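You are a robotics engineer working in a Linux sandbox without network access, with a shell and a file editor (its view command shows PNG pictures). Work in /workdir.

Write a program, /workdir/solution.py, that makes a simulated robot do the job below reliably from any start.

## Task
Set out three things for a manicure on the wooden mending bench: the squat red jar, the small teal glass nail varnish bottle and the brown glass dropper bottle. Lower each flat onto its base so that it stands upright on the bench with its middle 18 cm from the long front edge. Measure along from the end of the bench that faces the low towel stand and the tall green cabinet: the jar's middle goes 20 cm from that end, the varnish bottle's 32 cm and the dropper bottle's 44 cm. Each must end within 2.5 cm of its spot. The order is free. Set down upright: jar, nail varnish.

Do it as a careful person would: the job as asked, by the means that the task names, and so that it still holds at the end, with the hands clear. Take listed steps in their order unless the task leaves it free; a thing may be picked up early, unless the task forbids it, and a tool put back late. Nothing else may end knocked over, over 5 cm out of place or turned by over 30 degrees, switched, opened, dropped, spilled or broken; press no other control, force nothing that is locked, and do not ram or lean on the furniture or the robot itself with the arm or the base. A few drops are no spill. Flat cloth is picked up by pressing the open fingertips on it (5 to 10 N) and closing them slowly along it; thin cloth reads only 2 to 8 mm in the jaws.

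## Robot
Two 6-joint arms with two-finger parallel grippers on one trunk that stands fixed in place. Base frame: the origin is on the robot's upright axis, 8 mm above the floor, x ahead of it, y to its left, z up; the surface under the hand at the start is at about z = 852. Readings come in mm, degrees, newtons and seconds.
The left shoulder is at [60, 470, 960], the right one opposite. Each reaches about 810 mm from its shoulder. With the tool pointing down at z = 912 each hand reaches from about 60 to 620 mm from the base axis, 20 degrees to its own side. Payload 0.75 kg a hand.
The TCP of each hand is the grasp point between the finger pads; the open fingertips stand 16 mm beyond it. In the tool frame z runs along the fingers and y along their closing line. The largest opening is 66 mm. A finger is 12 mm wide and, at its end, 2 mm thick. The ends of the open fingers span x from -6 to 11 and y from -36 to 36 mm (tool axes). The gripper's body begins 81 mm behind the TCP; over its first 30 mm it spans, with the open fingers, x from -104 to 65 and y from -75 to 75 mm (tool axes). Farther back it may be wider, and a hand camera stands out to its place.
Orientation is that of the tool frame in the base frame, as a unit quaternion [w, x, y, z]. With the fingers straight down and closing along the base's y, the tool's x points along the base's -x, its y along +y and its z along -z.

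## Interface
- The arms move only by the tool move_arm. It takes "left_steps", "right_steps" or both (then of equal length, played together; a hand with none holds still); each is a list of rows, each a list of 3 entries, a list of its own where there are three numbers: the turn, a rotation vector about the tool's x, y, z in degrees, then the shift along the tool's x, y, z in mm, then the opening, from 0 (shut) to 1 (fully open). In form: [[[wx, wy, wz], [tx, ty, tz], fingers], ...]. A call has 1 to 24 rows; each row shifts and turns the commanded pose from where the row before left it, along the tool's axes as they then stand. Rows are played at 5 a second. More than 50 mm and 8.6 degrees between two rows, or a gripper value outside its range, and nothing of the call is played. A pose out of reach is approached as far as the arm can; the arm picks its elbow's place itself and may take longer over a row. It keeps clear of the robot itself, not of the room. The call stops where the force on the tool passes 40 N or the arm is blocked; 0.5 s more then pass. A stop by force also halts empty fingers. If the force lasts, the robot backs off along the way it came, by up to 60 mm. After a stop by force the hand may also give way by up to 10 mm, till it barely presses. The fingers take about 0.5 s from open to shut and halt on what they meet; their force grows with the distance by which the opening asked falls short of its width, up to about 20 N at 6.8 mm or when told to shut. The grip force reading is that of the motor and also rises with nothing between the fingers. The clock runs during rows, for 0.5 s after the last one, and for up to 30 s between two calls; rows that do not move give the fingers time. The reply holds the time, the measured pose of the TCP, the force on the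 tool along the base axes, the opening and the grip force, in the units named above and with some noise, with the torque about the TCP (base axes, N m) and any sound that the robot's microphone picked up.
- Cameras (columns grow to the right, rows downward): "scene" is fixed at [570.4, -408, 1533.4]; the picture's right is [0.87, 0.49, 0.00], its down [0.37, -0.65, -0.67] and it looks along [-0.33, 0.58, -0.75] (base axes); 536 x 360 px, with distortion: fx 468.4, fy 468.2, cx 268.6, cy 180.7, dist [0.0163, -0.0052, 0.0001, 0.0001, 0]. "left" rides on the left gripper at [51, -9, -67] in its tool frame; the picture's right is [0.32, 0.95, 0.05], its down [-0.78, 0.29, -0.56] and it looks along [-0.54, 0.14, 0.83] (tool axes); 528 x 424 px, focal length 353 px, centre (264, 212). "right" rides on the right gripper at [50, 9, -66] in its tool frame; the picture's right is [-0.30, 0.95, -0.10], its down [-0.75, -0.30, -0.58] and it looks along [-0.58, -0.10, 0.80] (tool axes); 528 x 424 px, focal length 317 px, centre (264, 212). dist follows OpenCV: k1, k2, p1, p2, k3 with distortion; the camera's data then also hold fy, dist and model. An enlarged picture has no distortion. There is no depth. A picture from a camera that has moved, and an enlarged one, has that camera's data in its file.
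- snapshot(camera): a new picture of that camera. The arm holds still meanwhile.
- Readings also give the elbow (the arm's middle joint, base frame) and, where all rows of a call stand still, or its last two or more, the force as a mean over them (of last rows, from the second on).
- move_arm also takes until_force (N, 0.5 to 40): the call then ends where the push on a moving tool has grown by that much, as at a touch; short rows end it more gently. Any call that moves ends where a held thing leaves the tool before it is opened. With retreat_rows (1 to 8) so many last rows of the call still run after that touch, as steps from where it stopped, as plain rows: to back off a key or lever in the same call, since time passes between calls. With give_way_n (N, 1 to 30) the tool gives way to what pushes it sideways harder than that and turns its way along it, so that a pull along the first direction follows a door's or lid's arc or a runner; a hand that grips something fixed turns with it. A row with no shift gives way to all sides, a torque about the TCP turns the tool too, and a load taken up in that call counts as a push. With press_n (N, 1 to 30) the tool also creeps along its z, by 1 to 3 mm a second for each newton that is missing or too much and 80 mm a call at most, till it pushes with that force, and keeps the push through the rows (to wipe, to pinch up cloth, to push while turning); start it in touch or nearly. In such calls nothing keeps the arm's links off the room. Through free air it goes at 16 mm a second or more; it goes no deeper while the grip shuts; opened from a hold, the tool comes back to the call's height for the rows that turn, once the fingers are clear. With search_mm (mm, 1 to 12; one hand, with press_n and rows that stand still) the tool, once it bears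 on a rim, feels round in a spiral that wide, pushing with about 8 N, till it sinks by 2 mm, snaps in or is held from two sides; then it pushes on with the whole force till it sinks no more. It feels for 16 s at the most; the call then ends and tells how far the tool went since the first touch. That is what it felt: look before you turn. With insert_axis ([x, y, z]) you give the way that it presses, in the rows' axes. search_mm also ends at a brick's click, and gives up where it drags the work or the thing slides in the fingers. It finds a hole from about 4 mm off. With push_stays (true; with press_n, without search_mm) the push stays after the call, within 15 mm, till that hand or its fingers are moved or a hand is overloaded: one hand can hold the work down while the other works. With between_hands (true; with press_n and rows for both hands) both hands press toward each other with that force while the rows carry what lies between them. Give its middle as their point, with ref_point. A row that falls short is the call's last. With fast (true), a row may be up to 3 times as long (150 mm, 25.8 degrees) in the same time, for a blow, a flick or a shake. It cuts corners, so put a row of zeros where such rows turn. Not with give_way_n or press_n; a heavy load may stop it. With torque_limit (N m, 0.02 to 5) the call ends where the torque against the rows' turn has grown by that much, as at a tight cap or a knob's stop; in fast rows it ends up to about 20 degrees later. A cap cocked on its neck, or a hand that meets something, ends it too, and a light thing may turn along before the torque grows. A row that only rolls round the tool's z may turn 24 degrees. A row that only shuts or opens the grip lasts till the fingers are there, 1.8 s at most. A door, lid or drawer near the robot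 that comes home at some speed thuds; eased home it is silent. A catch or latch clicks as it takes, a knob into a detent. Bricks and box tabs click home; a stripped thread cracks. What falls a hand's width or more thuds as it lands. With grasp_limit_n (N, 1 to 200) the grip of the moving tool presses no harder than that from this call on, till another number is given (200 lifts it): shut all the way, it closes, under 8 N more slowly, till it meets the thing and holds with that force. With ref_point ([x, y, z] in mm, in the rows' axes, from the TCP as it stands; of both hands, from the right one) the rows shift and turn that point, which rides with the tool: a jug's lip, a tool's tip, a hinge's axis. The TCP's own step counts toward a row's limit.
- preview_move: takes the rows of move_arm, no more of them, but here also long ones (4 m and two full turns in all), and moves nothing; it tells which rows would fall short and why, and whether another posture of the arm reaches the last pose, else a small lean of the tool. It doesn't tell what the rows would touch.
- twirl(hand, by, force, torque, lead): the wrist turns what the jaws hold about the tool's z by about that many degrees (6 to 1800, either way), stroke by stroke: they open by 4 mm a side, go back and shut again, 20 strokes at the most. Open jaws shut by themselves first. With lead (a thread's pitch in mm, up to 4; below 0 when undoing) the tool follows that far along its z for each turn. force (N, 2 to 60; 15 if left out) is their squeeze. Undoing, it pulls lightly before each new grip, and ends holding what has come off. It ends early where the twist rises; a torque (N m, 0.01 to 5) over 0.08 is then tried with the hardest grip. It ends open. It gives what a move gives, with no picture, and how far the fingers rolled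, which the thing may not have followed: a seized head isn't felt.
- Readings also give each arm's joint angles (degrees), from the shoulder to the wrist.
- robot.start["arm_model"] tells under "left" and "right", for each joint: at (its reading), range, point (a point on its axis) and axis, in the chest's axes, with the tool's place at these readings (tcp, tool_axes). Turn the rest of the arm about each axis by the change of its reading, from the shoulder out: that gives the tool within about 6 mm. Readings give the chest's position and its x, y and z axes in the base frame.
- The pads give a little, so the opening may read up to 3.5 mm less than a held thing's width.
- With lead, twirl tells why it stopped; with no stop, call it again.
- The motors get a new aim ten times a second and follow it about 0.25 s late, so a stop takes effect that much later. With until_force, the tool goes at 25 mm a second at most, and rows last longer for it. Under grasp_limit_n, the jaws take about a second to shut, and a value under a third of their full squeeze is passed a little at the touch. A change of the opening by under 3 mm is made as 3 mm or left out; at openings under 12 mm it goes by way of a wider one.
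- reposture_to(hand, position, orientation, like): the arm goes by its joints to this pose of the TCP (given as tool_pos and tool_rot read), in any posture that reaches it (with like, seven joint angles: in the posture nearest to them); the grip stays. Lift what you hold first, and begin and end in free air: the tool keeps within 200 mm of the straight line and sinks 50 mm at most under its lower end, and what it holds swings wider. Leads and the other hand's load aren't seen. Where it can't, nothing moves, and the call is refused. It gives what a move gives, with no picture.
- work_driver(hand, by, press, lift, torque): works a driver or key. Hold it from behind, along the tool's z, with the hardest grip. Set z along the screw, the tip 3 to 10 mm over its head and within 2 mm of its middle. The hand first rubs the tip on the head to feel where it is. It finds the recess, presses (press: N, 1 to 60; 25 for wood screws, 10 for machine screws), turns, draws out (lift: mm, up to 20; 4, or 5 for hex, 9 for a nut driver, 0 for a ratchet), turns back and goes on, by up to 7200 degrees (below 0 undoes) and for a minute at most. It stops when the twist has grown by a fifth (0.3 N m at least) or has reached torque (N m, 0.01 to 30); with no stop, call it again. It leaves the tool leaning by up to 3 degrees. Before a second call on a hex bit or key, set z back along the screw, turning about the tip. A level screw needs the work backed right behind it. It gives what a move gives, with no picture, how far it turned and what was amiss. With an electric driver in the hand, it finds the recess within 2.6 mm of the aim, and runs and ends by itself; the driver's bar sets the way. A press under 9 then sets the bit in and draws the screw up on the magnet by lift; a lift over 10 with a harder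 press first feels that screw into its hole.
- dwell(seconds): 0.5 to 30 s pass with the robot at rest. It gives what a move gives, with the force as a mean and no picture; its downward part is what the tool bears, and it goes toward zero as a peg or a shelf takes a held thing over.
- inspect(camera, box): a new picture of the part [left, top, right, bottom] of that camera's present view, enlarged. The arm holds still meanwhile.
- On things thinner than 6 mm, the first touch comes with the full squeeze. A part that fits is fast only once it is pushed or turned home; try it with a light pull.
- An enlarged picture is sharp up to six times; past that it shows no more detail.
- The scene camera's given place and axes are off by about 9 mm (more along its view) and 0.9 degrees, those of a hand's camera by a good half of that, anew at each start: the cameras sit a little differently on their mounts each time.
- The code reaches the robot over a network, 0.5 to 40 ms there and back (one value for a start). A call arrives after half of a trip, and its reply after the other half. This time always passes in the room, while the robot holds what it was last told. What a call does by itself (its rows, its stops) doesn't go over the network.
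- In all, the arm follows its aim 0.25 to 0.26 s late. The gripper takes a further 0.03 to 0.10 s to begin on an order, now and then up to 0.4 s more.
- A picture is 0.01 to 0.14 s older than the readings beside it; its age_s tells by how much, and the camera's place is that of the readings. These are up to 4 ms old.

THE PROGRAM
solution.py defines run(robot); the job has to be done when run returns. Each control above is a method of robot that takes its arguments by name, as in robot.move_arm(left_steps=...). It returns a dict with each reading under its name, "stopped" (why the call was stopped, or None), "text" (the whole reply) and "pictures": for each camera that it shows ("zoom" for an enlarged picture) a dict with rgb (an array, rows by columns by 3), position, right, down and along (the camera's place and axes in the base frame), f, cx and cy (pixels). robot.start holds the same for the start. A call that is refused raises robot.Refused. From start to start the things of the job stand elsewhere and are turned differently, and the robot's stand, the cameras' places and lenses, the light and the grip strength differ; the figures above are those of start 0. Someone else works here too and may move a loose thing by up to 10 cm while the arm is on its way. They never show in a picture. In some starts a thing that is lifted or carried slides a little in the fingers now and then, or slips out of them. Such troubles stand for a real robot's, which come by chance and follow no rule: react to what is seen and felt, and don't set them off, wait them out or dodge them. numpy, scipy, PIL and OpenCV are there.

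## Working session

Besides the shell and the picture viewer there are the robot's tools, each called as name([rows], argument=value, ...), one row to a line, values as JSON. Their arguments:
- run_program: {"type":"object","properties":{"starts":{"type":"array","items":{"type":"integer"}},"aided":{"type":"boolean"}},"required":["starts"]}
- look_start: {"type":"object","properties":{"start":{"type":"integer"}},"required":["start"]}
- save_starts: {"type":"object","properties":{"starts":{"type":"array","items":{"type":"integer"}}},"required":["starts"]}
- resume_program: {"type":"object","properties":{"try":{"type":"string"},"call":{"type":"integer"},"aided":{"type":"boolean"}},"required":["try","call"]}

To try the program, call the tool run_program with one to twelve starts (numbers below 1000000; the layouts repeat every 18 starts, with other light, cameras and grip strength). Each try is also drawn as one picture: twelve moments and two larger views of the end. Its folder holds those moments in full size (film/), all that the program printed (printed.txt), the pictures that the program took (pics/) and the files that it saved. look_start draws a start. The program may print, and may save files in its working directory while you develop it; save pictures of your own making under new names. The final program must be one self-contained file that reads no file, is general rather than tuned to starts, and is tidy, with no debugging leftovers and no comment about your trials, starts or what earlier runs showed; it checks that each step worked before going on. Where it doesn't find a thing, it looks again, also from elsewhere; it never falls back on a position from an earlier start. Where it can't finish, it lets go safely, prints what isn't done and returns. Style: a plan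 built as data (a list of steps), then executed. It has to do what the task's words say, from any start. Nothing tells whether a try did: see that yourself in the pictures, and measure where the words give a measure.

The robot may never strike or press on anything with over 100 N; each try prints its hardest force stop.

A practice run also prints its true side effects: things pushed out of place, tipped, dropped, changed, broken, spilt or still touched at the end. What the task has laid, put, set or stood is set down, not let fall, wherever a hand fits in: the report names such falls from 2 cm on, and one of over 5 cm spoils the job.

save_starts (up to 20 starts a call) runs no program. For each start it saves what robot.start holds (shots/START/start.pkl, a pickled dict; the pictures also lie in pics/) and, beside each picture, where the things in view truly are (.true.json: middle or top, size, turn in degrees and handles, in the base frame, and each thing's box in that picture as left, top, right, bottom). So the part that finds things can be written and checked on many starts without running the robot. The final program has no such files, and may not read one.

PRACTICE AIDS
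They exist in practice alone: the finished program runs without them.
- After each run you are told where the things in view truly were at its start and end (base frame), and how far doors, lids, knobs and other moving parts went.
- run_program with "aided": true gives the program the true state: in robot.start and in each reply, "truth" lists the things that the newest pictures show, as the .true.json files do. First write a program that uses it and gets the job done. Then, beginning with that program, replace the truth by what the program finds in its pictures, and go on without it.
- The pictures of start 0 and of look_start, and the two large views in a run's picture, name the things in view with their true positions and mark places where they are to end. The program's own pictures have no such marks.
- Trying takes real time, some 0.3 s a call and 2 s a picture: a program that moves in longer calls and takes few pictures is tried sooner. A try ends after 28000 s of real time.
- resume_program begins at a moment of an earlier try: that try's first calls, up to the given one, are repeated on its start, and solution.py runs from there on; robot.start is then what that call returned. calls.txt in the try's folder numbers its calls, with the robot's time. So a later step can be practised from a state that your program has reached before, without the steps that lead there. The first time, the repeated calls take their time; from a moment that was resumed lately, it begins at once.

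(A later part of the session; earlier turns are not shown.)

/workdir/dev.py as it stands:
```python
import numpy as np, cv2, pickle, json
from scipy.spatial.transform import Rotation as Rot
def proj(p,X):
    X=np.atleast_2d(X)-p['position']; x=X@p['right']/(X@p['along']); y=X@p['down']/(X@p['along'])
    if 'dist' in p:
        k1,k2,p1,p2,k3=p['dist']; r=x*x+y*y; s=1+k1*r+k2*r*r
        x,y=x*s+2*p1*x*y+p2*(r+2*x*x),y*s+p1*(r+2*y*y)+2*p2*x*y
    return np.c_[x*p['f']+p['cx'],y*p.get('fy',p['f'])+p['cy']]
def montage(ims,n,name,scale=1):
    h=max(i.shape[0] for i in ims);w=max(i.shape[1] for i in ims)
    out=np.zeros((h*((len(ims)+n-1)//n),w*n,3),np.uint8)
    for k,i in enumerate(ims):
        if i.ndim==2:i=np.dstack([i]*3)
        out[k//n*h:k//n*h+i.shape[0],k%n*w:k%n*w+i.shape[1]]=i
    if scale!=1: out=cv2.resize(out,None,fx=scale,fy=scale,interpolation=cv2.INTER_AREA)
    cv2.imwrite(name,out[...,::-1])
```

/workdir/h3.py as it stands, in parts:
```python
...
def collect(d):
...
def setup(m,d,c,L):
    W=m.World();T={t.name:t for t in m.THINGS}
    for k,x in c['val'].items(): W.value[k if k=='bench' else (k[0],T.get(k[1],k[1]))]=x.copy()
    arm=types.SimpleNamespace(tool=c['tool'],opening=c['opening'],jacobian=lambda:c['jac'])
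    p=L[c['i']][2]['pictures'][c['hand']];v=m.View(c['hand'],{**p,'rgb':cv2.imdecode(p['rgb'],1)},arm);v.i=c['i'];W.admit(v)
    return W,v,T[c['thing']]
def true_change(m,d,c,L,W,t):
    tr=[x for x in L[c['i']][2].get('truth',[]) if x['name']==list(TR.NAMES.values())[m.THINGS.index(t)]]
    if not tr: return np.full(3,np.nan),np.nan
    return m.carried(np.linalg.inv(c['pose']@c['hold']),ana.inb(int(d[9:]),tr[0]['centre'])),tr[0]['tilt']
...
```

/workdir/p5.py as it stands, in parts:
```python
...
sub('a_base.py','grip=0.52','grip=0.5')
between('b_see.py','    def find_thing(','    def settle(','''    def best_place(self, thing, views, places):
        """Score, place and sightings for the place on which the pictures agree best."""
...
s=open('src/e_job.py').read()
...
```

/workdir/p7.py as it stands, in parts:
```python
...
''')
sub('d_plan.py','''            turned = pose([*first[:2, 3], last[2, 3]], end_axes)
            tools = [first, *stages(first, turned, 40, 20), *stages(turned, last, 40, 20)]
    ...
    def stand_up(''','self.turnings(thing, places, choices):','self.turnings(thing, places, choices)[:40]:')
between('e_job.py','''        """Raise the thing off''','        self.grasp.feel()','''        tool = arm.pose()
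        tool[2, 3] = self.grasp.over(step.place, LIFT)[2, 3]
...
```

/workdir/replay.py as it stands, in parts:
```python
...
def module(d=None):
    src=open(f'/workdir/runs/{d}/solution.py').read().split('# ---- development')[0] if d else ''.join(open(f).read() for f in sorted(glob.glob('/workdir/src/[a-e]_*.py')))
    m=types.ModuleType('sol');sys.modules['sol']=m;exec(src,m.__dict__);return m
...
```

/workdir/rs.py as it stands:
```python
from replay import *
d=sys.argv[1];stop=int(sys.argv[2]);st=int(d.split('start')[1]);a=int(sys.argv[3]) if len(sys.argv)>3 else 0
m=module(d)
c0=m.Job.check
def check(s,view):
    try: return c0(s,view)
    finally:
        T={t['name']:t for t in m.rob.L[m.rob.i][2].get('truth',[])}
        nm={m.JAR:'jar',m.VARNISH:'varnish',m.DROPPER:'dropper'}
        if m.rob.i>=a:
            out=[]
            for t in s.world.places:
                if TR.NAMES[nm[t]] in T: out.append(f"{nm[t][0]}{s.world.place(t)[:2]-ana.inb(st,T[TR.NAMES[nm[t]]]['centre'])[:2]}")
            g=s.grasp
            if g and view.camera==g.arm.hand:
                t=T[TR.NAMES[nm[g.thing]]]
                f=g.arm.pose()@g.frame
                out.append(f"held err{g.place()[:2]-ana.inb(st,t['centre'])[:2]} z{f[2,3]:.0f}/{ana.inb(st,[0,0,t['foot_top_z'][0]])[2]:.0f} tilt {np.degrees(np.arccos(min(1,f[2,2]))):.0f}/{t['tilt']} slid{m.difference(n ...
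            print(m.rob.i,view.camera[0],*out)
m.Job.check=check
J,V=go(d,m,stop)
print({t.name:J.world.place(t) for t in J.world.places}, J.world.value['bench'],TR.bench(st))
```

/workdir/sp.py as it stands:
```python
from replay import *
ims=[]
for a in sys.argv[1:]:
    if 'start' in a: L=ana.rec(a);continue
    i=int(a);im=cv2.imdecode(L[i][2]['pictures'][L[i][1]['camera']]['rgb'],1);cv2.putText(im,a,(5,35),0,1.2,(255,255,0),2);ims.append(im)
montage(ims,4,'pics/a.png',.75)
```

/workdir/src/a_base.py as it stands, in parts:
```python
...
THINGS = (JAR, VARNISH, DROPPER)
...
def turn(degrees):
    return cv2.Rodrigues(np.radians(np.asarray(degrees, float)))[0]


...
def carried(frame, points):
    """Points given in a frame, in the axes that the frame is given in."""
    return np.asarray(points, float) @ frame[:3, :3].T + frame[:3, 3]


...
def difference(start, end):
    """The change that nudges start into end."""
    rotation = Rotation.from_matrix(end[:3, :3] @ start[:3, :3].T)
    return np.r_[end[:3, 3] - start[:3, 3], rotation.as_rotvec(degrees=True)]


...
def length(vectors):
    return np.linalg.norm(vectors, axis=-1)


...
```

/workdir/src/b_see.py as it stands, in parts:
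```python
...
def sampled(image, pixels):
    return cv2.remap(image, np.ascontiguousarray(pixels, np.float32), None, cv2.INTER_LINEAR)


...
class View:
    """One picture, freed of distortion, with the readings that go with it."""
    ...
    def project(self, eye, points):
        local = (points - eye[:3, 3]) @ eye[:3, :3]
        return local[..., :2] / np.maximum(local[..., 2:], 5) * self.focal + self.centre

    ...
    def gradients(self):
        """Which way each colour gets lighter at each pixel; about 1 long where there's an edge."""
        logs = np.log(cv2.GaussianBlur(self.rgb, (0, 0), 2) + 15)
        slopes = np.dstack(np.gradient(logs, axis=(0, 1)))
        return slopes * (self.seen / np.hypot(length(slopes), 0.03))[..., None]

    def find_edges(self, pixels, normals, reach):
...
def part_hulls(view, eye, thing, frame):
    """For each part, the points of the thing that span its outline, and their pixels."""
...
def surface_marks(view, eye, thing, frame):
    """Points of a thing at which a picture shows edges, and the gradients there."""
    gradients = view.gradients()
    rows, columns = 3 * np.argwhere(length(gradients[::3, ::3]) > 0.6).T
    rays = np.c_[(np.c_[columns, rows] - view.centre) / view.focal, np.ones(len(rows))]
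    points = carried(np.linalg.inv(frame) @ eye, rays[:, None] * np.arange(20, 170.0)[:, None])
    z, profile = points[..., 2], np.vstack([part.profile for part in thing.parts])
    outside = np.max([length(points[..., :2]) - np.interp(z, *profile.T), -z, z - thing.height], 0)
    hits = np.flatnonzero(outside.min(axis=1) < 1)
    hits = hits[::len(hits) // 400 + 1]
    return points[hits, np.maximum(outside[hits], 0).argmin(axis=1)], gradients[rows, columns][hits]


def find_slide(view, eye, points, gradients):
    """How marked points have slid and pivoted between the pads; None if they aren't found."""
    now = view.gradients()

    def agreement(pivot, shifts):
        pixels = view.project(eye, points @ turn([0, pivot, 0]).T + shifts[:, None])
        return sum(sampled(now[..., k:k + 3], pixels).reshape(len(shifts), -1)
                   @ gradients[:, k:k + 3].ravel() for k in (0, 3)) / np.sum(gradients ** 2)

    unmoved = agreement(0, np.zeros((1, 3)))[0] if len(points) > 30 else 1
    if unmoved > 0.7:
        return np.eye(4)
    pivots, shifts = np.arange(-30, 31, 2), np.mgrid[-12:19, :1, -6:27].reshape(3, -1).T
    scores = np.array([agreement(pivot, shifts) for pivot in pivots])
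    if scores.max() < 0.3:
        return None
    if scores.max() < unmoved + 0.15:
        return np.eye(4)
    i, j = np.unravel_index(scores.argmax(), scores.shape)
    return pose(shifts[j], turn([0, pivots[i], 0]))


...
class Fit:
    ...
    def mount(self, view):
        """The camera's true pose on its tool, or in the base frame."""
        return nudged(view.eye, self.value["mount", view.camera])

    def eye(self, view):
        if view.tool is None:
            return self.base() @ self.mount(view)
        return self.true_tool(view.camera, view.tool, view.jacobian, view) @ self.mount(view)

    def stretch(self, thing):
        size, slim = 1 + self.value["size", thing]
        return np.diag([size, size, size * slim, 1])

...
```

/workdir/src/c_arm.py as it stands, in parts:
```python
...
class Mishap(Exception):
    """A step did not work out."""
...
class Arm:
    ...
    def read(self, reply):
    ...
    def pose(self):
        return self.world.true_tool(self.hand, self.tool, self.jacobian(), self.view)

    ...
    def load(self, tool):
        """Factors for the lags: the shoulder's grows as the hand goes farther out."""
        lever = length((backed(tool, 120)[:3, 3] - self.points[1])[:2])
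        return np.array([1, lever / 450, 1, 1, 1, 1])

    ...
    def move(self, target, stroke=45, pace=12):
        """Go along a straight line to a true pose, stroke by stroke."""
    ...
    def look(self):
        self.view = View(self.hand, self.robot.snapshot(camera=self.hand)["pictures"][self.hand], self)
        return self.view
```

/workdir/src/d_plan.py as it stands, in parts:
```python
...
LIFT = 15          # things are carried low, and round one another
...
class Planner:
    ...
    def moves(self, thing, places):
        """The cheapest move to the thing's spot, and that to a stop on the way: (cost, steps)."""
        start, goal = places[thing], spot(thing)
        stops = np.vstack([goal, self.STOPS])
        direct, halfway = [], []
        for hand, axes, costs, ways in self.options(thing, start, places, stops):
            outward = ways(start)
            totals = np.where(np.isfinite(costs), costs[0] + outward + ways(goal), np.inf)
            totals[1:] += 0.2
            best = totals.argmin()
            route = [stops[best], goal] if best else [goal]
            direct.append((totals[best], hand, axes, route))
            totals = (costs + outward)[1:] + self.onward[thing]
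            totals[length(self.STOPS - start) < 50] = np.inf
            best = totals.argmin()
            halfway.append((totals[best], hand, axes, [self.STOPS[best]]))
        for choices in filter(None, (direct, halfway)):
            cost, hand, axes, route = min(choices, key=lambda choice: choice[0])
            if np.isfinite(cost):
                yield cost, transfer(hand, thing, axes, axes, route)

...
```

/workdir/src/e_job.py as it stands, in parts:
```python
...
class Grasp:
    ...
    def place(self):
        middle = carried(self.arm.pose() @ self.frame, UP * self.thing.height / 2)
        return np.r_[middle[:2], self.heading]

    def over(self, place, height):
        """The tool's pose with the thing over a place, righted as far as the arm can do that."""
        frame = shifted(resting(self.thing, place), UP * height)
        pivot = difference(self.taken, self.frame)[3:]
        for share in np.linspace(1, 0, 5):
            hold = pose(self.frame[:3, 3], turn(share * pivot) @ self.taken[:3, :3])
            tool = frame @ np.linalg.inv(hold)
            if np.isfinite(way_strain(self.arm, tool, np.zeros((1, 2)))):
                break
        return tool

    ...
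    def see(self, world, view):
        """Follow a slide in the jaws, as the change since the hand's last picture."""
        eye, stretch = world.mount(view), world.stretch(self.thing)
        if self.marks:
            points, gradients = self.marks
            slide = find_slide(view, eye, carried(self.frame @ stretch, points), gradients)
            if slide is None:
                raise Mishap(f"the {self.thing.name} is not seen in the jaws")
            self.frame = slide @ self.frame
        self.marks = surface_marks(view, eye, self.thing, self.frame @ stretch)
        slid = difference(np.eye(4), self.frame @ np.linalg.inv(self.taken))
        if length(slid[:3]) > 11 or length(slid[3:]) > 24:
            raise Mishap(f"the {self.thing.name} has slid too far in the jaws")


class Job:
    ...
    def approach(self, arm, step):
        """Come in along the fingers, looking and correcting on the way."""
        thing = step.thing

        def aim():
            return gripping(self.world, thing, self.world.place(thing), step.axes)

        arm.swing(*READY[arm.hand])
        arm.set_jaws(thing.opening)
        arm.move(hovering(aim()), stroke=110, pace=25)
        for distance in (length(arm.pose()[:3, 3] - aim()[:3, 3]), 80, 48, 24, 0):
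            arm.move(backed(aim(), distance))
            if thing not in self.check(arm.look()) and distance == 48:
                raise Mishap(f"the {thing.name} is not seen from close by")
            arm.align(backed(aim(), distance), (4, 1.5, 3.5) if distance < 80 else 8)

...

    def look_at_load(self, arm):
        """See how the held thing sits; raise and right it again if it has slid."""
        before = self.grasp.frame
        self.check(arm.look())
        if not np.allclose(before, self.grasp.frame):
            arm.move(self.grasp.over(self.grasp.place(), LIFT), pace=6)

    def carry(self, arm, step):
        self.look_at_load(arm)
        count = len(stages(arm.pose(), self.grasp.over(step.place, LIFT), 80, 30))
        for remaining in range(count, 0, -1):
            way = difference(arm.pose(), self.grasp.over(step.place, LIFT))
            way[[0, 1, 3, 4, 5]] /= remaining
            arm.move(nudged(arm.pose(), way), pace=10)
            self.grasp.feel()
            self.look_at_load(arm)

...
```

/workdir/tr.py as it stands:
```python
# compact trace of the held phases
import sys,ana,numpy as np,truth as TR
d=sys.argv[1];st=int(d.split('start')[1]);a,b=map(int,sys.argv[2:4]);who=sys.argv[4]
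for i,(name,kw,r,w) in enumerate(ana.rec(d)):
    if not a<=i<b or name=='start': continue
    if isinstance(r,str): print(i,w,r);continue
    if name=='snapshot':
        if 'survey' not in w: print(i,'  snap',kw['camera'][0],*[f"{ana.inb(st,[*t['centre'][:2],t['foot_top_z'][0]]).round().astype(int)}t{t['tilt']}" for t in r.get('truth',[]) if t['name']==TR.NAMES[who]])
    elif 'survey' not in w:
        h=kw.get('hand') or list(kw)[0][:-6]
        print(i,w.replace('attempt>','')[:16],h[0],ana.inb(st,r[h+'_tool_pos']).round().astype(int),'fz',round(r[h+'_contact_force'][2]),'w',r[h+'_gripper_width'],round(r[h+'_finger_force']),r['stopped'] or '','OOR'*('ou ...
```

View /workdir/pics/a.png

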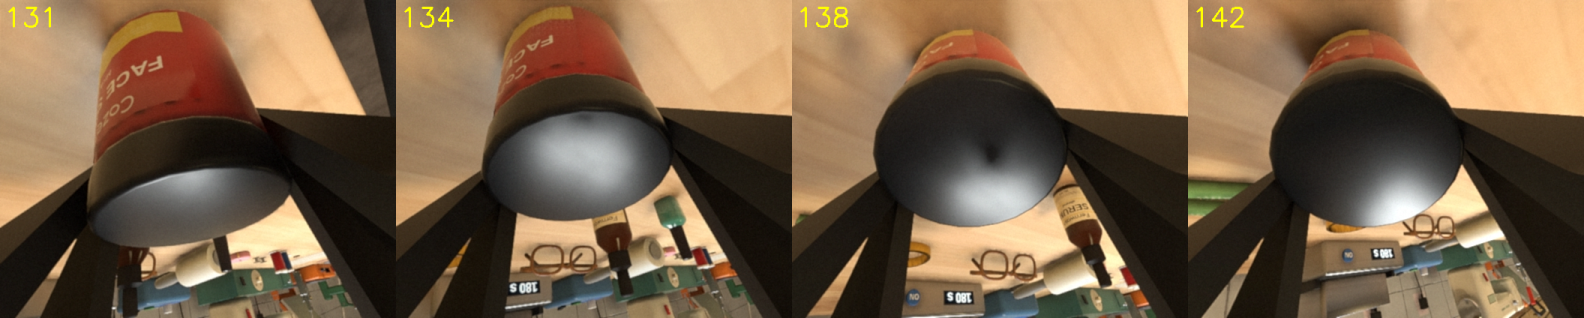

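```bash
cd /workdir && (python rs.py 019_start33 160 133 | grep -a 'held\|:' | cut -c1-140| sed 's/^\([0-9]*\) .*held/\1/' > o33 &  python rs.py 019_start35 152 132 | grep -a 'held\|:' | sed 's/^\([0-9]*\) .*held/\1/' > o35 & python rs.py 019_start37 160 139 | grep -a 'held\|:' | sed 's/^\([0-9]*\) .*held/\1/' > o37 & python rs.py 018_start30 235 208 | grep -a 'held\|:' | sed 's/^\([0-9]*\) .*held/\1/' > o30 & wait); for f in o33 o35 o37 o30; do echo $f; grep -v '^{' $f; done; rm o33 o35 o37 o30; cat h4.py; head -30 h3.py
```

```text
o33
approach: the jar is not where it was
lift: the nail varnish is not where it was
134 err[-1.2 -2.9] z-5/-0 tilt 1/0 slid[0. 0. 0.]
138 err[-0.9 -2.4] z14/18 tilt 1/0 slid[0. 0. 0.]
141 err[-1.9 -2.2] z13/18 tilt 1/1 slid[0. 0. 0.]
144 err[ 1.4 -0.6] z1/-2 tilt 11/7 slid[  9.   9. -12.]
carry: the jar has slid too far in the jaws
o35
approach: the jar is not where it was
133 err[-0.6 -1.2] z-0/-0 tilt 0/2 slid[0. 0. 0.]
137 err[-2.8 -0.9] z6/2 tilt 22/11 slid[-5. 24. 22.]
carry: the nail varnish has slid too far in the jaws
o37
140 err[-1.7 -1.4] z1/-0 tilt 0/1 slid[-0.  0.  0.]
144 err[ 0.1 -6.3] z-3/-0 tilt 4/0 slid[ 6. 18.  4.]
carry: the dropper bottle has slid too far in the jaws
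o30
approach: the nail varnish is not where it was
let_go: the nail varnish is not where it was
209 err[-2.4 -1.8] z-2/-2 tilt 0/2 slid[0. 0. 0.]
213 err[-2.7 -1.6] z14/16 tilt 0/2 slid[0. 0. 0.]
216 err[-3.8 -1.3] z4/4 tilt 15/1 slid[ 3. 17. 16.]
carry: the nail varnish has slid too far in the jaws
from h3 import *
U=[]
for d in sys.argv[1:]:
    C=collect(d);m=module();L=ana.rec(d)
    for c in C:
        W,v,t=setup(m,d,c,L);p,tilt=true_change(m,d,c,L,W,t);eye=W.mount(v)
        if c['first']:
            shape=c['hold']@W.stretch(t)
        else:
            t0=time.time();r=m.find_slide(v,eye,m.carried(shape,P),G);dt=time.time()-t0
            moved=m.length(p-p0)>5
            if not moved:U.append(r[0])
            if moved or r[0]<.7 or r[1]>r[0]+.02: print(d[9:],c['i'],t.name[:3],len(P),'%.2f %.2f'%r[:2],*r[2:],'true',(p-p0).round(),tilt,'%.1fs'%dt)
            if moved: shape=m.pose([r[2][0],0,r[2][1]],m.turn([0,r[3],0]))@shape
        p0=p;P,G=m.surface_marks(v,eye,t,shape)
        if c['first']:
            j=[k for k in range(c['i']) if L[k][0]=='snapshot'][-2];r=L[j-1][2];h=c['hand']
            c2=dict(c,i=j,opening=r[h+'_gripper_width']);w,x,y,z=r[h+'_tool_rot'];c2['tool']=m.pose(r[h+'_tool_pos'],m.Rotation.from_quat([x,y,z,w]).as_matrix())
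            _,v2,_=setup(m,d,c2,L);r=m.find_slide(v2,eye,m.carried(shape,P),G)
            print('   back',d[9:],t.name[:3],'%.2f %.2f'%r[:2],*r[2:],'want',m.difference(np.eye(4),np.linalg.inv(c2['tool'])@c['tool'])[[0,1,2,4]].round())
print(np.percentile(U,[0,5,25,50])*100)
# in-hand tracking on recorded tries: replay with the try's own program, then use present code on its state
from replay import *
import time,pickle,os
def collect(d):
    f=f'/workdir/runs/{d}/held2.pkl'
    if os.path.exists(f): return pickle.load(open(f,'rb'))
    m=module(d);out=[];s0=m.Grasp.see
    def see(g,W,v):
        s=g.arm;c=dict(i=m.rob.i,hand=s.hand,thing=g.thing.name,hold=g.taken.copy(),first=not hasattr(g,'_s'),val={(k if isinstance(k,str) else (k[0],getattr(k[1],'name',k[1]))):x.copy() for k,x in W.value.items() if k=='bench' or k[0] in('mount','swell','joints','offset','size')},tool=s.tool,opening=s.opening,jac=s.jacobian(),pose=s.pose())
        out.append(c);g._s=1
        try: s0(g,W,v)
        finally: c['frame']=g.frame.copy()
    m.Grasp.see=see;go(d,m);pickle.dump(out,open(f,'wb'));return out
def setup(m,d,c,L):
    W=m.World();T={t.name:t for t in m.THINGS}
    for k,x in c['val'].items(): W.value[k if k=='bench' else (k[0],T.get(k[1],k[1]))]=x.copy()
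    arm=types.SimpleNamespace(tool=c['tool'],opening=c['opening'],jacobian=lambda:c['jac'])
    p=L[c['i']][2]['pictures'][c['hand']];v=m.View(c['hand'],{**p,'rgb':cv2.imdecode(p['rgb'],1)},arm);v.i=c['i'];W.admit(v)
    return W,v,T[c['thing']]
def true_change(m,d,c,L,W,t):
    tr=[x for x in L[c['i']][2].get('truth',[]) if x['name']==list(TR.NAMES.values())[m.THINGS.index(t)]]
    if not tr: return np.full(3,np.nan),np.nan
    return m.carried(np.linalg.inv(c['pose']@c['hold']),ana.inb(int(d[9:]),tr[0]['centre'])),tr[0]['tilt']
if __name__=='__main__':
  ims=[]
  for d in sys.argv[1:]:
    C=collect(d);m=module();L=ana.rec(d);last=0
    for c in C:
        W,v,t=setup(m,d,c,L);p,tilt=true_change(m,d,c,L,W,t)
        if c['first']: p0=p;ref=v;last=0
```

```bash
cd /workdir && ls runs/*/held2.pkl | tr '\n' ' '; nproc; cat > h5.py <<'E'
from h3 import *
collect(sys.argv[1])
E
for d in 019_start33 019_start35 019_start37 019_start39 018_start30 011_start30; do OMP_NUM_THREADS=1 python h5.py $d >/dev/null & done; wait; ls runs/*/held2.pkl | wc -l
```

```text
runs/010_start18/held2.pkl runs/010_start19/held2.pkl runs/010_start20/held2.pkl runs/010_start26/held2.pkl runs/010_start28/held2.pkl runs/010_start30/held2.pkl runs/010_start31/held2.pkl runs/010_start52/held2.pkl 2
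14
```

```bash
cd /workdir && cat > h6.py <<'E'
from h3 import *
def events():
    if os.path.exists('ev.pkl'): return pickle.load(open('ev.pkl','rb'))
    E=[];m=module()
    for f in sorted(glob.glob('runs/*/held2.pkl')):
        d=f.split('/')[1];C=collect(d);L=ana.rec(d)
        for c in C:
            W,v,t=setup(m,d,c,L);p,tilt=true_change(m,d,c,L,W,t)
            if c['first']: n=0;pf=p
            elif m.length(p-p0)>4 and n==0 and tilt<40:
                n=1;tr=[x for x in L[c['i']][2].get('truth',[]) if x['name']==list(TR.NAMES.values())[m.THINGS.index(t)]][0]
                E.append((d,c0,c,{k:L[k] for k in (c0['i'],c['i'])},p-pf,tilt,tr))
            p0=p;c0=c
    pickle.dump(E,open('ev.pkl','wb'));return E
if __name__=='__main__':
    m=module();ims=[]
    for d,c0,c,L,dp,tilt,tr in events():
        W,v0,t=setup(m,d,c0,L);W,v,t=setup(m,d,c,L);eye=W.mount(v);shape=c0['hold']@W.stretch(t)
        P,G=m.surface_marks(v0,eye,t,shape);s=m.find_slide(v,eye,m.carried(shape,P),G)
        print(d,c['i'],t.name[:3],'true',dp.round(),tilt,'est',None if s is None else m.difference(np.eye(4),s)[[0,2,4]])
        for vv,sh in ((v0,shape),(v,shape if s is None else s@shape)):
            im=np.clip(vv.rgb*1.3,0,255).astype(np.uint8).copy()
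            for _,px in m.part_hulls(vv,eye,t,sh): cv2.polylines(im,[px.round().astype(np.int32)],True,(0,255,0),1)
            for u in vv.project(eye,m.carried(sh,P)): cv2.circle(im,tuple(u.round().astype(int).tolist()),1,(255,0,255),-1)
            cv2.putText(im,d[9:]+' '+str(vv.i),(95,25),0,.8,(255,255,0),2);ims.append(im[:360,80:420])
    montage(ims,6,'pics/a.png',.8)
E
python h6.py; sed -n '/def montage/,/^def /p' dev.py | head -12
```

```text
010_start30 45 jar true [  2.   4. -10.] 19 est [  3.   7. -18.]
010_start52 96 jar true [ 1.  5. -5.] 20 est [  4.   2. -18.]
011_start30 90 nai true [ -0.  -1. -23.] 1 est [ 9. 20. -2.]
018_start30 216 nai true [  1.   0. -14.] 1 est [ 3. 16. 10.]
018_start30 280 nai true [  0.   1. -11.] 2 est [6. 8. 4.]
018_start30 329 dro true [  0.  -0. -16.] 6 est [0. 0. 0.]
019_start33 144 jar true [ -1.  -1. -15.] 7 est [  9.   8. -12.]
019_start35 137 nai true [  8.  -6. -13.] 11 est [-5. 22. 16.]
019_start37 42 jar true [ -1.   0. -10.] 0 est [ 0. 10.  0.]
019_start37 144 dro true [  1.  -0. -12.] 0 est [  2.  15. -10.]
019_start39 134 jar true [  0.   2. -11.] 8 est [ 5.  8. -6.]
def montage(ims,n,name,scale=1):
    h=max(i.shape[0] for i in ims);w=max(i.shape[1] for i in ims)
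    out=np.zeros((h*((len(ims)+n-1)//n),w*n,3),np.uint8)
    for k,i in enumerate(ims):
        if i.ndim==2:i=np.dstack([i]*3)
        out[k//n*h:k//n*h+i.shape[0],k%n*w:k%n*w+i.shape[1]]=i
    if scale!=1: out=cv2.resize(out,None,fx=scale,fy=scale,interpolation=cv2.INTER_AREA)
    cv2.imwrite(name,out[...,::-1])
```

View /workdir/pics/a.png

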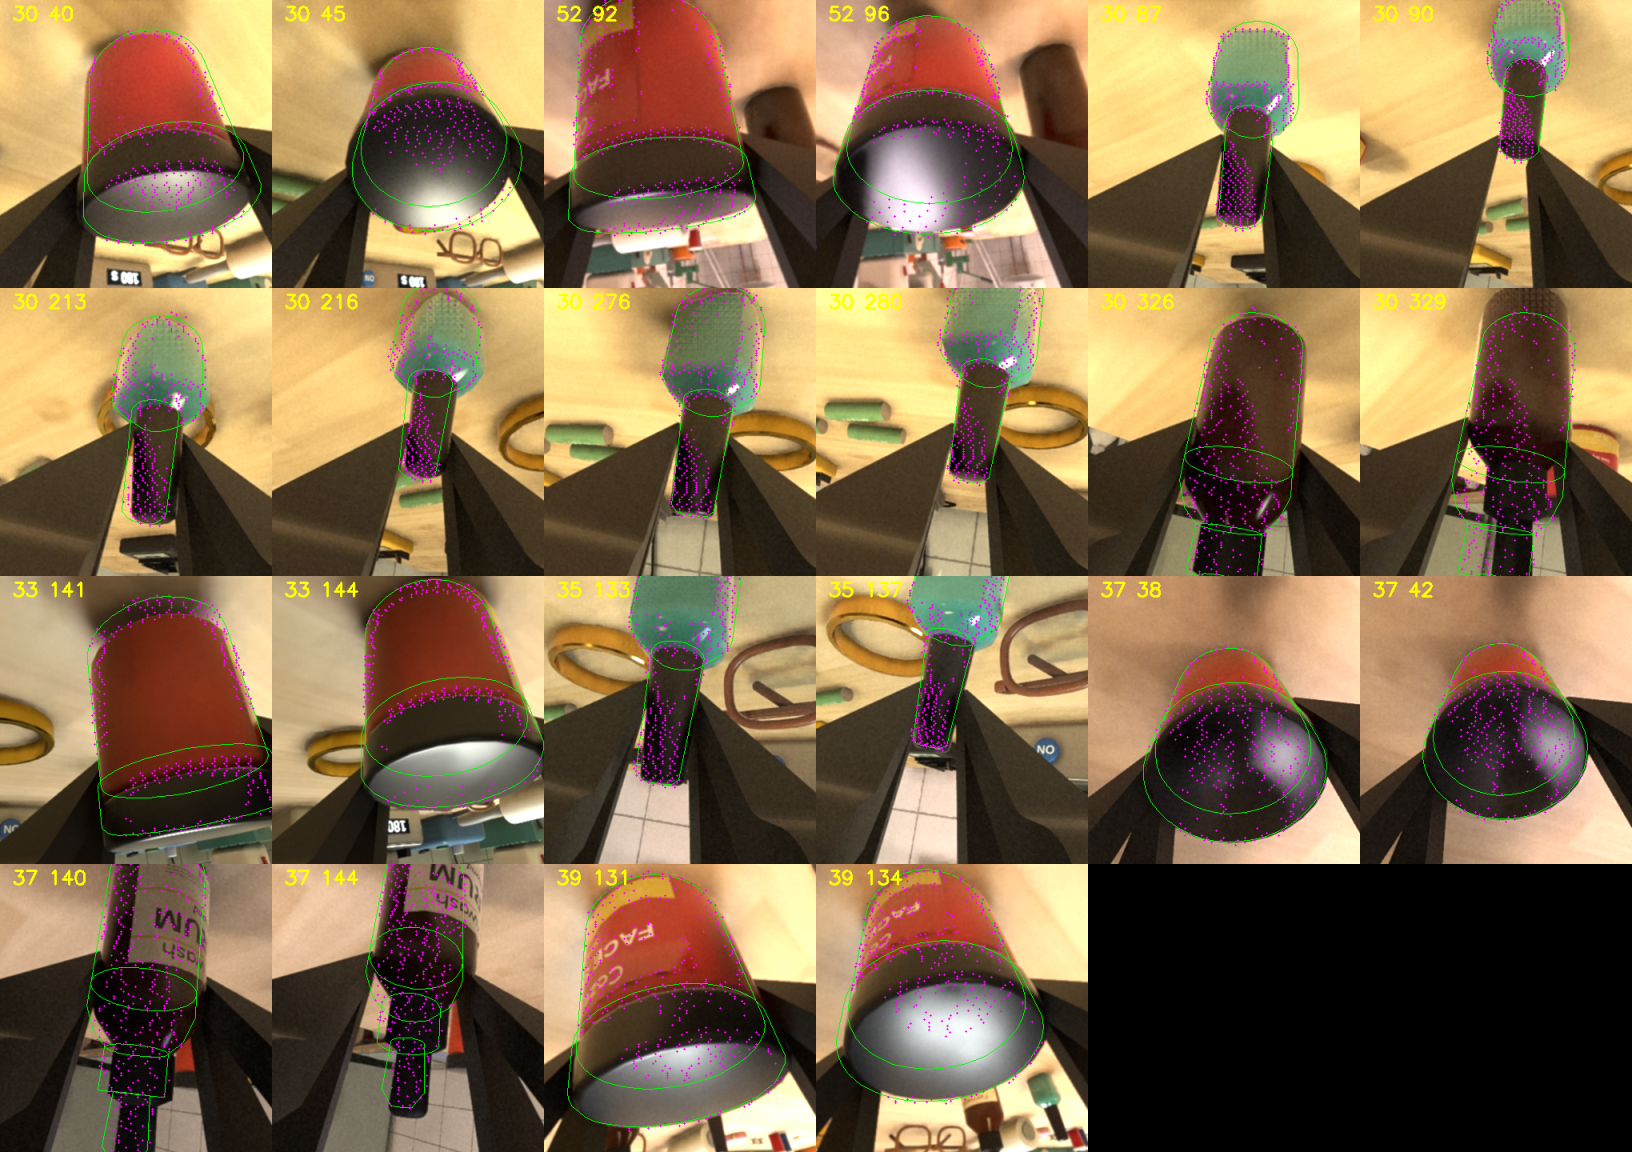

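```bash
cd /workdir && cat > h7.py <<'E'
from h6 import *
m=module()
def data():
    if os.path.exists('ev2.pkl'): return pickle.load(open('ev2.pkl','rb'))
    D=[];piv=[-19,-20,0,0,0,None,-7,11,0,0,-8]
    def add(d,c0,c,L,shape0,dp,p):
        W,v0,t=setup(m,d,c0,L);W,v,t=setup(m,d,c,L)
        for x in (v0,v): x.likeness=x.light=None;x.rgb=x.rgb.astype(np.float16);x.seen=x.seen.astype(np.uint8)
        D.append((f'{d[9:]}/{c["i"]}',m.THINGS.index(t),vars(v0),vars(v),W.mount(v),shape0@c0['hold']@W.stretch(t),None if dp is None else c0['hold'][:3,:3]@dp,p))
    for (d,c0,c,L,dp,tilt,tr),p in zip(events(),piv): add(d,c0,c,L,np.eye(4),dp,p)
    d='019_start39';C={c['i']:c for c in collect(d)};add(d,C[134],C[138],ana.rec(d),m.pose([5,0,8],m.turn([0,-7,0])),np.linalg.inv(C[134]['hold'][:3,:3])@[-3.3,0,.8],-10)
    for d in ('019_start33','019_start35','019_start37','018_start30','010_start18','010_start26'):
        C=collect(d);L=ana.rec(d);k=0
        for c in C:
            W,v,t=setup(m,d,c,L);p,tilt=true_change(m,d,c,L,W,t)
            if not c['first'] and m.length(p-p0)<3 and tilt<30:
                k+=1
                if k%2: add(d,c0,c,L,c0['frame']@np.linalg.inv(c0['hold']),None,0)
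            p0=p;c0=c
    pickle.dump(D,open('ev2.pkl','wb'));return D
def view(x):
    v=m.View.__new__(m.View);v.__dict__.update(x);v.rgb=v.rgb.astype(np.float32);v.seen=v.seen.astype(np.float32);return v
def slopes(v,s,fl):
    return np.dstack(np.gradient(np.log(cv2.GaussianBlur(v.rgb,(0,0),s)+fl),axis=(0,1)))
def grad(v,s,fl,e):
    g=slopes(v,s,fl);return g*(v.seen/np.hypot(m.length(g),e))[...,None]
def marks(v,eye,t,frame,s,fl,e,th):
    G=grad(v,s,fl,e);a=m.length(slopes(v,s,fl));ridge=(a-cv2.GaussianBlur(a,(0,0),2.5*s))*v.seen
    rows,columns=2*np.argwhere(ridge[::2,::2]>th).T
    rays=np.c_[(np.c_[columns,rows]-v.centre)/v.focal,np.ones(len(rows))]
    points=m.carried(np.linalg.inv(frame)@eye,rays[:,None]*np.arange(20,170.0)[:,None])
    z,profile=points[...,2],np.vstack([p.profile for p in t.parts])
    outside=np.max([m.length(points[...,:2])-np.interp(z,*profile.T),-z,z-t.height],0)
    hits=np.flatnonzero(outside.min(axis=1)<1.5);hits=hits[::len(hits)//400+1]
    return points[hits,np.maximum(outside[hits],0).argmin(axis=1)],G[rows,columns][hits]
def test(s,fl,e,th,ys=(0,),show=False):
    U=[];out=[];ims=[];errs=[]
    for name,ti,v0,v,eye,shape,dp,p in data():
        v0,v,t=view(v0),view(v),m.THINGS[ti];P,G=marks(v0,eye,t,shape,s,fl,e,th);now=grad(v,s,fl,e);Q=m.carried(shape,P)
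        A,B=now[...,:3].copy(),now[...,3:].copy()
        def ag(pv,sh):
            px=v.project(eye,Q@m.turn([0,pv,0]).T+sh[:,None])
            return (m.sampled(A,px).reshape(len(sh),-1)@G[:,:3].ravel()+m.sampled(B,px).reshape(len(sh),-1)@G[:,3:].ravel())/np.sum(G**2)
        u=ag(0,np.zeros((1,3)))[0]
        if dp is None: U.append(u);continue
        pv=np.arange(-28,29,2);sh=np.array([(x,y,z) for x in range(-10,17) for y in ys for z in range(-4,27)],float)
        S=np.array([ag(x,sh) for x in pv]);i,j=np.unravel_index(S.argmax(),S.shape);T=m.pose(sh[j],m.turn([0,pv[i],0]))
        w=np.exp((S.max(1)-S.max())/.015-(pv/12)**2/2);pm=w@pv/w.sum()
        mid=m.carried(shape,m.UP*t.height/2)
        out.append(f"{name} u{u:.2f} b{S.max():.2f} p{pv[i]}/{pm:.0f}({p}) e{m.length((m.carried(T,mid)-mid-dp)[[0,2]]):.0f}")
        if p is not None: errs.append((pv[i]-p,pm-p))
        for vv,F in ((v0,shape),(v,T@shape)):
            im=np.clip(vv.rgb*1.3,0,255).astype(np.uint8).copy()
            for x in vv.project(eye,m.carried(F,P)): cv2.circle(im,tuple(x.round().astype(int).tolist()),1,(0,255,0),-1)
            ims.append(im[:360,80:420])
    print((s,fl,e,th,ys),'unmoved',np.percentile(U,[0,5,25,50])*100,'rms',np.sqrt(np.mean(np.square(errs),0)));print('  ','; '.join(out))
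    if show: montage(ims,8,'pics/a.png',.6)
if __name__=='__main__':
    for a in eval(sys.argv[1]): test(*a)
E
time python h7.py "[(2,40,.02,.008,(0,),True),(3,40,.015,.006),(1.5,40,.025,.012)]"
```

```text
(2, 40, 0.02, 0.008, (0,)) unmoved [53.2 78.3 87.9 92.3] rms [4.9 4.2]
   30/45 u0.27 b0.47 p-16/-13(-19) e3; 52/96 u0.05 b0.56 p-18/-17(-20) e1; 30/90 u0.23 b0.57 p0/-1(0) e1; 30/216 u0.14 b0.38 p10/8(0) e2; 30/280 u0.26 b0.55 p8/5(0) e1; 30/329 u0.34 b0.40 p-4/-5(None) e16; 33/144 u0.39 b0.65 p-12/-13(-7) e4; 35/137 u0.23 b0.54 p18/15(11) e2; 37/42 u0.40 b0.93 p0/-0(0) e0; 37/144 u0.23 b0.53 p0/2(0) e4; 39/134 u0.13 b0.74 p-6/-6(-8) e1; 39/138 u0.18 b0.53 p-12/-12(-10) e0
(3, 40, 0.015, 0.006, (0,)) unmoved [66.1 83.4 88.7 92.8] rms [5.  5.3]
   30/45 u0.32 b0.57 p-12/-7(-19) e2; 52/96 u0.09 b0.65 p-16/-17(-20) e1; 30/90 u0.30 b0.61 p-2/-4(0) e2; 30/216 u0.21 b0.44 p12/9(0) e1; 30/280 u0.33 b0.62 p2/3(0) e2; 30/329 u0.42 b0.51 p-28/-10(None) e8; 33/144 u0.43 b0.70 p-12/-12(-7) e4; 35/137 u0.31 b0.62 p16/15(11) e0; 37/42 u0.49 b0.95 p0/-0(0) e0; 37/144 u0.30 b0.61 p2/1(0) e3; 39/134 u0.14 b0.80 p-6/-6(-8) e1; 39/138 u0.26 b0.55 p-12/-12(-10) e0
(1.5, 40, 0.025, 0.012, (0,)) unmoved [45.9 74.9 85.9 91. ] rms [4.3 4.5]
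   30/45 u0.23 b0.43 p-20/-13(-19) e2; 52/96 u0.09 b0.51 p-18/-18(-20) e1; 30/90 u0.21 b0.53 p-2/-1(0) e2; 30/216 u0.09 b0.32 p10/10(0) e2; 30/280 u0.22 b0.48 p4/5(0) e2; 30/329 u0.30 b0.39 p-10/-7(None) e4; 33/144 u0.38 b0.63 p-12/-12(-7) e4; 35/137 u0.20 b0.49 p16/15(11) e0; 37/42 u0.34 b0.90 p0/-0(0) e0; 37/144 u0.20 b0.48 p4/3(0) e7; 39/134 u0.13 b0.71 p-6/-6(-8) e1; 39/138 u0.13 b0.48 p-12/-12(-10) e0
real	1m46.585s
user	2m37.708s
sys	0m5.112s
```

View /workdir/pics/a.png

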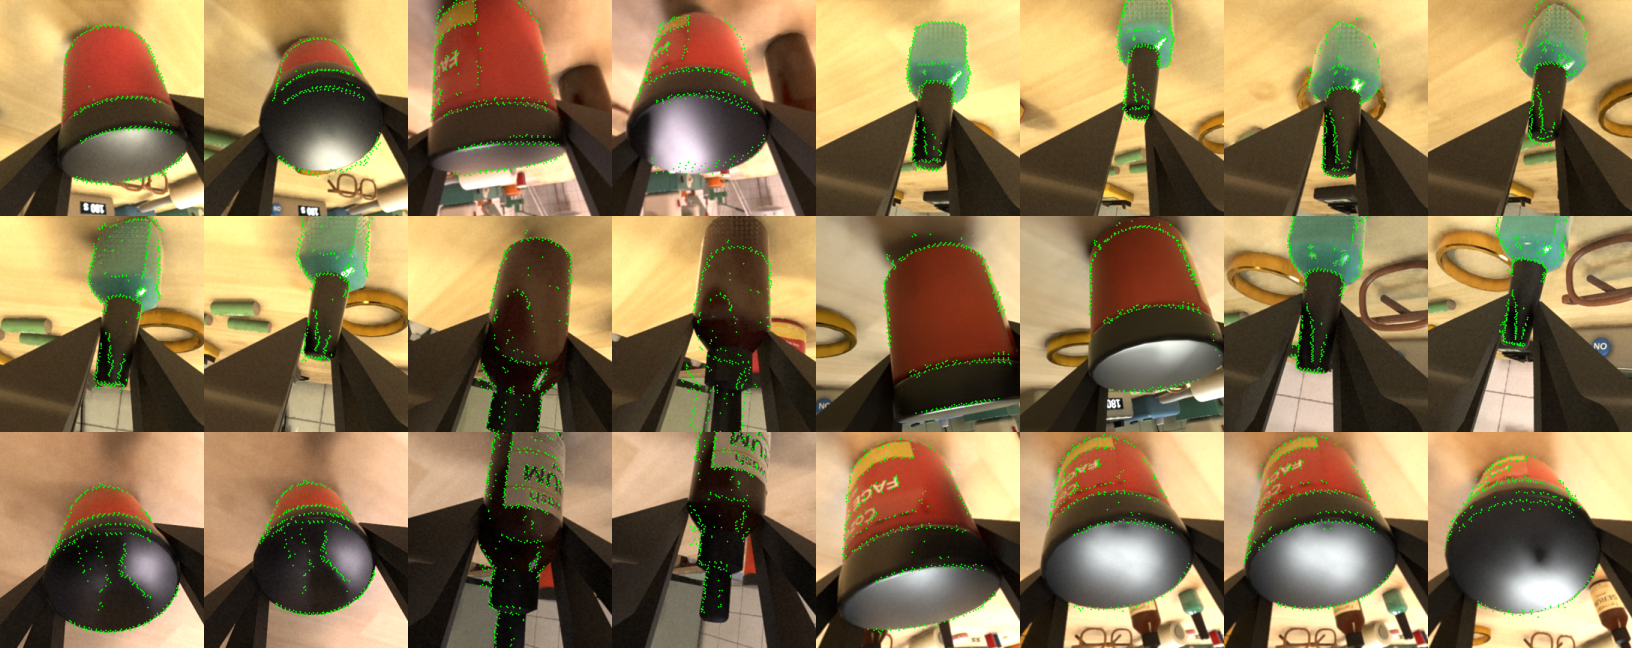

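```bash
cd /workdir && cat ed.py && cp -r src src_v10 && python - <<'E'
import re
def sub(f,a,b):
    s=open('src/'+f).read();assert s.count(a)==1,(a,s.count(a));open('src/'+f,'w').write(s.replace(a,b))
sub('b_see.py','''        """Which way each colour gets lighter at each pixel; about 1 long where there's an edge."""
        logs = np.log(cv2.GaussianBlur(self.rgb, (0, 0), 2) + 15)
        slopes = np.dstack(np.gradient(logs, axis=(0, 1)))
        return slopes * (self.seen / np.hypot(length(slopes), 0.03))[..., None]
''','''        """Which way each colour gets lighter (about 1 long at an edge), and where edges are."""
        logs = np.log(cv2.GaussianBlur(self.rgb, (0, 0), 2) + 40)
        slopes = np.dstack(np.gradient(logs, axis=(0, 1)))
        steepness = length(slopes)
        edges = (steepness - cv2.GaussianBlur(steepness, (0, 0), 5)) * self.seen > 0.008
        return slopes * (self.seen / np.hypot(steepness, 0.02))[..., None], edges
''')
sub('b_see.py','''    gradients = view.gradients()
    rows, columns = 3 * np.argwhere(length(gradients[::3, ::3]) > 0.6).T
''','''    gradients, edges = view.gradients()
    rows, columns = 2 * np.argwhere(edges[::2, ::2]).T
''')
sub('b_see.py','outside.min(axis=1) < 1)','outside.min(axis=1) < 1.5)')
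sub('b_see.py','''None if they aren't found."""
    now = view.gradients()
''','''None if they aren't found."""
    now, _ = view.gradients()
''')
sub('b_see.py','''    if scores.max() < 0.3:
        return None
    if scores.max() < unmoved + 0.15:
        return np.eye(4)
''','''    if scores.max() < max(unmoved + 0.15, 0.33):
        return np.eye(4) if unmoved > 0.5 else None
''')
sub('d_plan.py','''            totals[length(self.STOPS - start) < 50] = np.inf
''','''            totals[np.minimum(length(self.STOPS - start), length(self.STOPS - goal)) < 50] = np.inf
''')
sub('e_job.py','''        """The tool's pose with the thing over a place, righted as far as the arm can do that."""''','''        """The tool's pose with the thing over a place. If the thing has pivoted in the jaws, most
        of that is undone, as far as the arm can do it."""''')
sub('e_job.py','for share in np.linspace(1, 0, 5):','for share in (0.75, 0.5, 0.25, 0):')
sub('e_job.py','''f"the {self.thing.name} is not seen in the jaws"''','''f"the {self.thing.name} does not sit in the jaws as it did"''')
sub('e_job.py','''> 11 or length(slid[3:]) > 24:
            raise Mishap(f"the {self.thing.name} has slid too far in the jaws")''','''> 7 or length(slid[3:]) > 9:
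            raise Mishap(f"the {self.thing.name} has slid in the jaws")''')
sub('e_job.py','''    def look_at_load(self, arm):
        """See how the held thing sits; raise and right it again if it has slid."""
        before = self.grasp.frame
        self.check(arm.look())
        if not np.allclose(before, self.grasp.frame):
            arm.move(self.grasp.over(self.grasp.place(), LIFT), pace=6)

    def carry(self, arm, step):
        self.look_at_load(arm)
''','''    def carry(self, arm, step):
        """Go in short legs, and after each feel and see how the thing sits in the jaws."""
        self.check(arm.look())
''')
sub('e_job.py','            self.look_at_load(arm)\n','            self.check(arm.look())\n')
E
./build.sh; python h6.py; python rs.py 019_start33 96 58 | cut -c1-100
```

```text
def sub(f,*pairs):
    p=f'/workdir/src/{f}';s=open(p).read()
    for a,b in zip(pairs[::2],pairs[1::2]):
        assert s.count(a)==1,(f,s.count(a),a[:60])
        s=s.replace(a,b)
    open(p,'w').write(s)
def between(f,a,b,new):
    p=f'/workdir/src/{f}';s=open(p).read();i=s.index(a);j=s.index(b,i+1) if b else len(s);open(p,'w').write(s[:i]+new+s[j:])
1379 solution.py
010_start30 45 jar true [  2.   4. -10.] 19 est [  1.   9. -16.]
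010_start52 96 jar true [ 1.  5. -5.] 20 est [  4.   2. -18.]
011_start30 90 nai true [ -0.  -1. -23.] 1 est [ 9. 20.  0.]
018_start30 216 nai true [  1.   0. -14.] 1 est [ 4. 15. 10.]
018_start30 280 nai true [  0.   1. -11.] 2 est [ 5. 10.  8.]
018_start30 329 dro true [  0.  -0. -16.] 6 est None
019_start33 144 jar true [ -1.  -1. -15.] 7 est [  9.   8. -12.]
019_start35 137 nai true [  8.  -6. -13.] 11 est [-4. 21. 18.]
019_start37 42 jar true [ -1.   0. -10.] 0 est [ 0. 10.  0.]
019_start37 144 dro true [  1.  -0. -12.] 0 est [ 8. 14.  0.]
019_start39 134 jar true [  0.   2. -11.] 8 est [ 5.  9. -6.]
approach: the jar is not where it was
65 r j[-0.3 -1. ] v[-0.7 -1.3] d[-0.7 -1.5]
68 r j[-0.2 -0.9] v[-0.6 -1. ] d[-0.7 -1.4]
70 r j[-0.2 -0.8] v[-0.6 -0.9] d[-0.7 -1.4]
72 r j[-0.1 -0.7] v[-0.5 -0.9] d[-0.7 -1.4]
74 r j[-0.1 -0.6] v[-0.5 -0.7] d[-0.7 -1.3]
76 r v[-0.5 -0.7] d[-0.7 -1.3] held err[ 0.2 -2.6] z-0/-0 tilt 0/0 slid[0. 0. 0.]
78 s v[-0.5 -0.6] d[-0.6 -1.3]
lift: the nail varnish is not where it was
91 r v[-0.5 -0.6] d[-0.6 -1.3] j[-1.  -0.9]
ended at 96
{} [ 304.3 -476.9  853.6    5.5] (array([ 298.5, -478.2]), np.float64(5.35), 853.5)
```

```bash
cd /workdir && python tr.py 019_start33 58 140 varnish | grep snap | awk '{printf "%s ",$0} END{print ""}' | tr -s ' '; python sp.py 019_start33 79 137
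```

```text
65 snap r [191 661 0]t0 68 snap r [191 661 0]t0 70 snap r [191 661 0]t0 72 snap r [191 661 0]t0 74 snap r [191 661 0]t0 76 snap r [191 661 0]t0 78 snap s [191 661 0]t0 91 snap r [191 661 0]t0 122 snap r [191 661 0]t0 125 snap r [191 661 0]t0 127 snap r [191 661 0]t0 129 snap r [191 661 0]t0 131 snap r [191 661 0]t0 134 snap r [191 661 0]t0 136 snap s [191 661 0]t0 137 snap l [191 661 0]t0 138 snap r [191 661 0]t0 Traceback (most recent call last):
  File "/workdir/sp.py", line 5, in <module>
    i=int(a);im=cv2.imdecode(L[i][2]['pictures'][L[i][1]['camera']]['rgb'],1);cv2.putText(im,a,(5,35),0,1.2,(255,255,0),2);ims.append(im)
                                                 ~~~~~~~^^^^^^^^^^
KeyError: 'camera'
```

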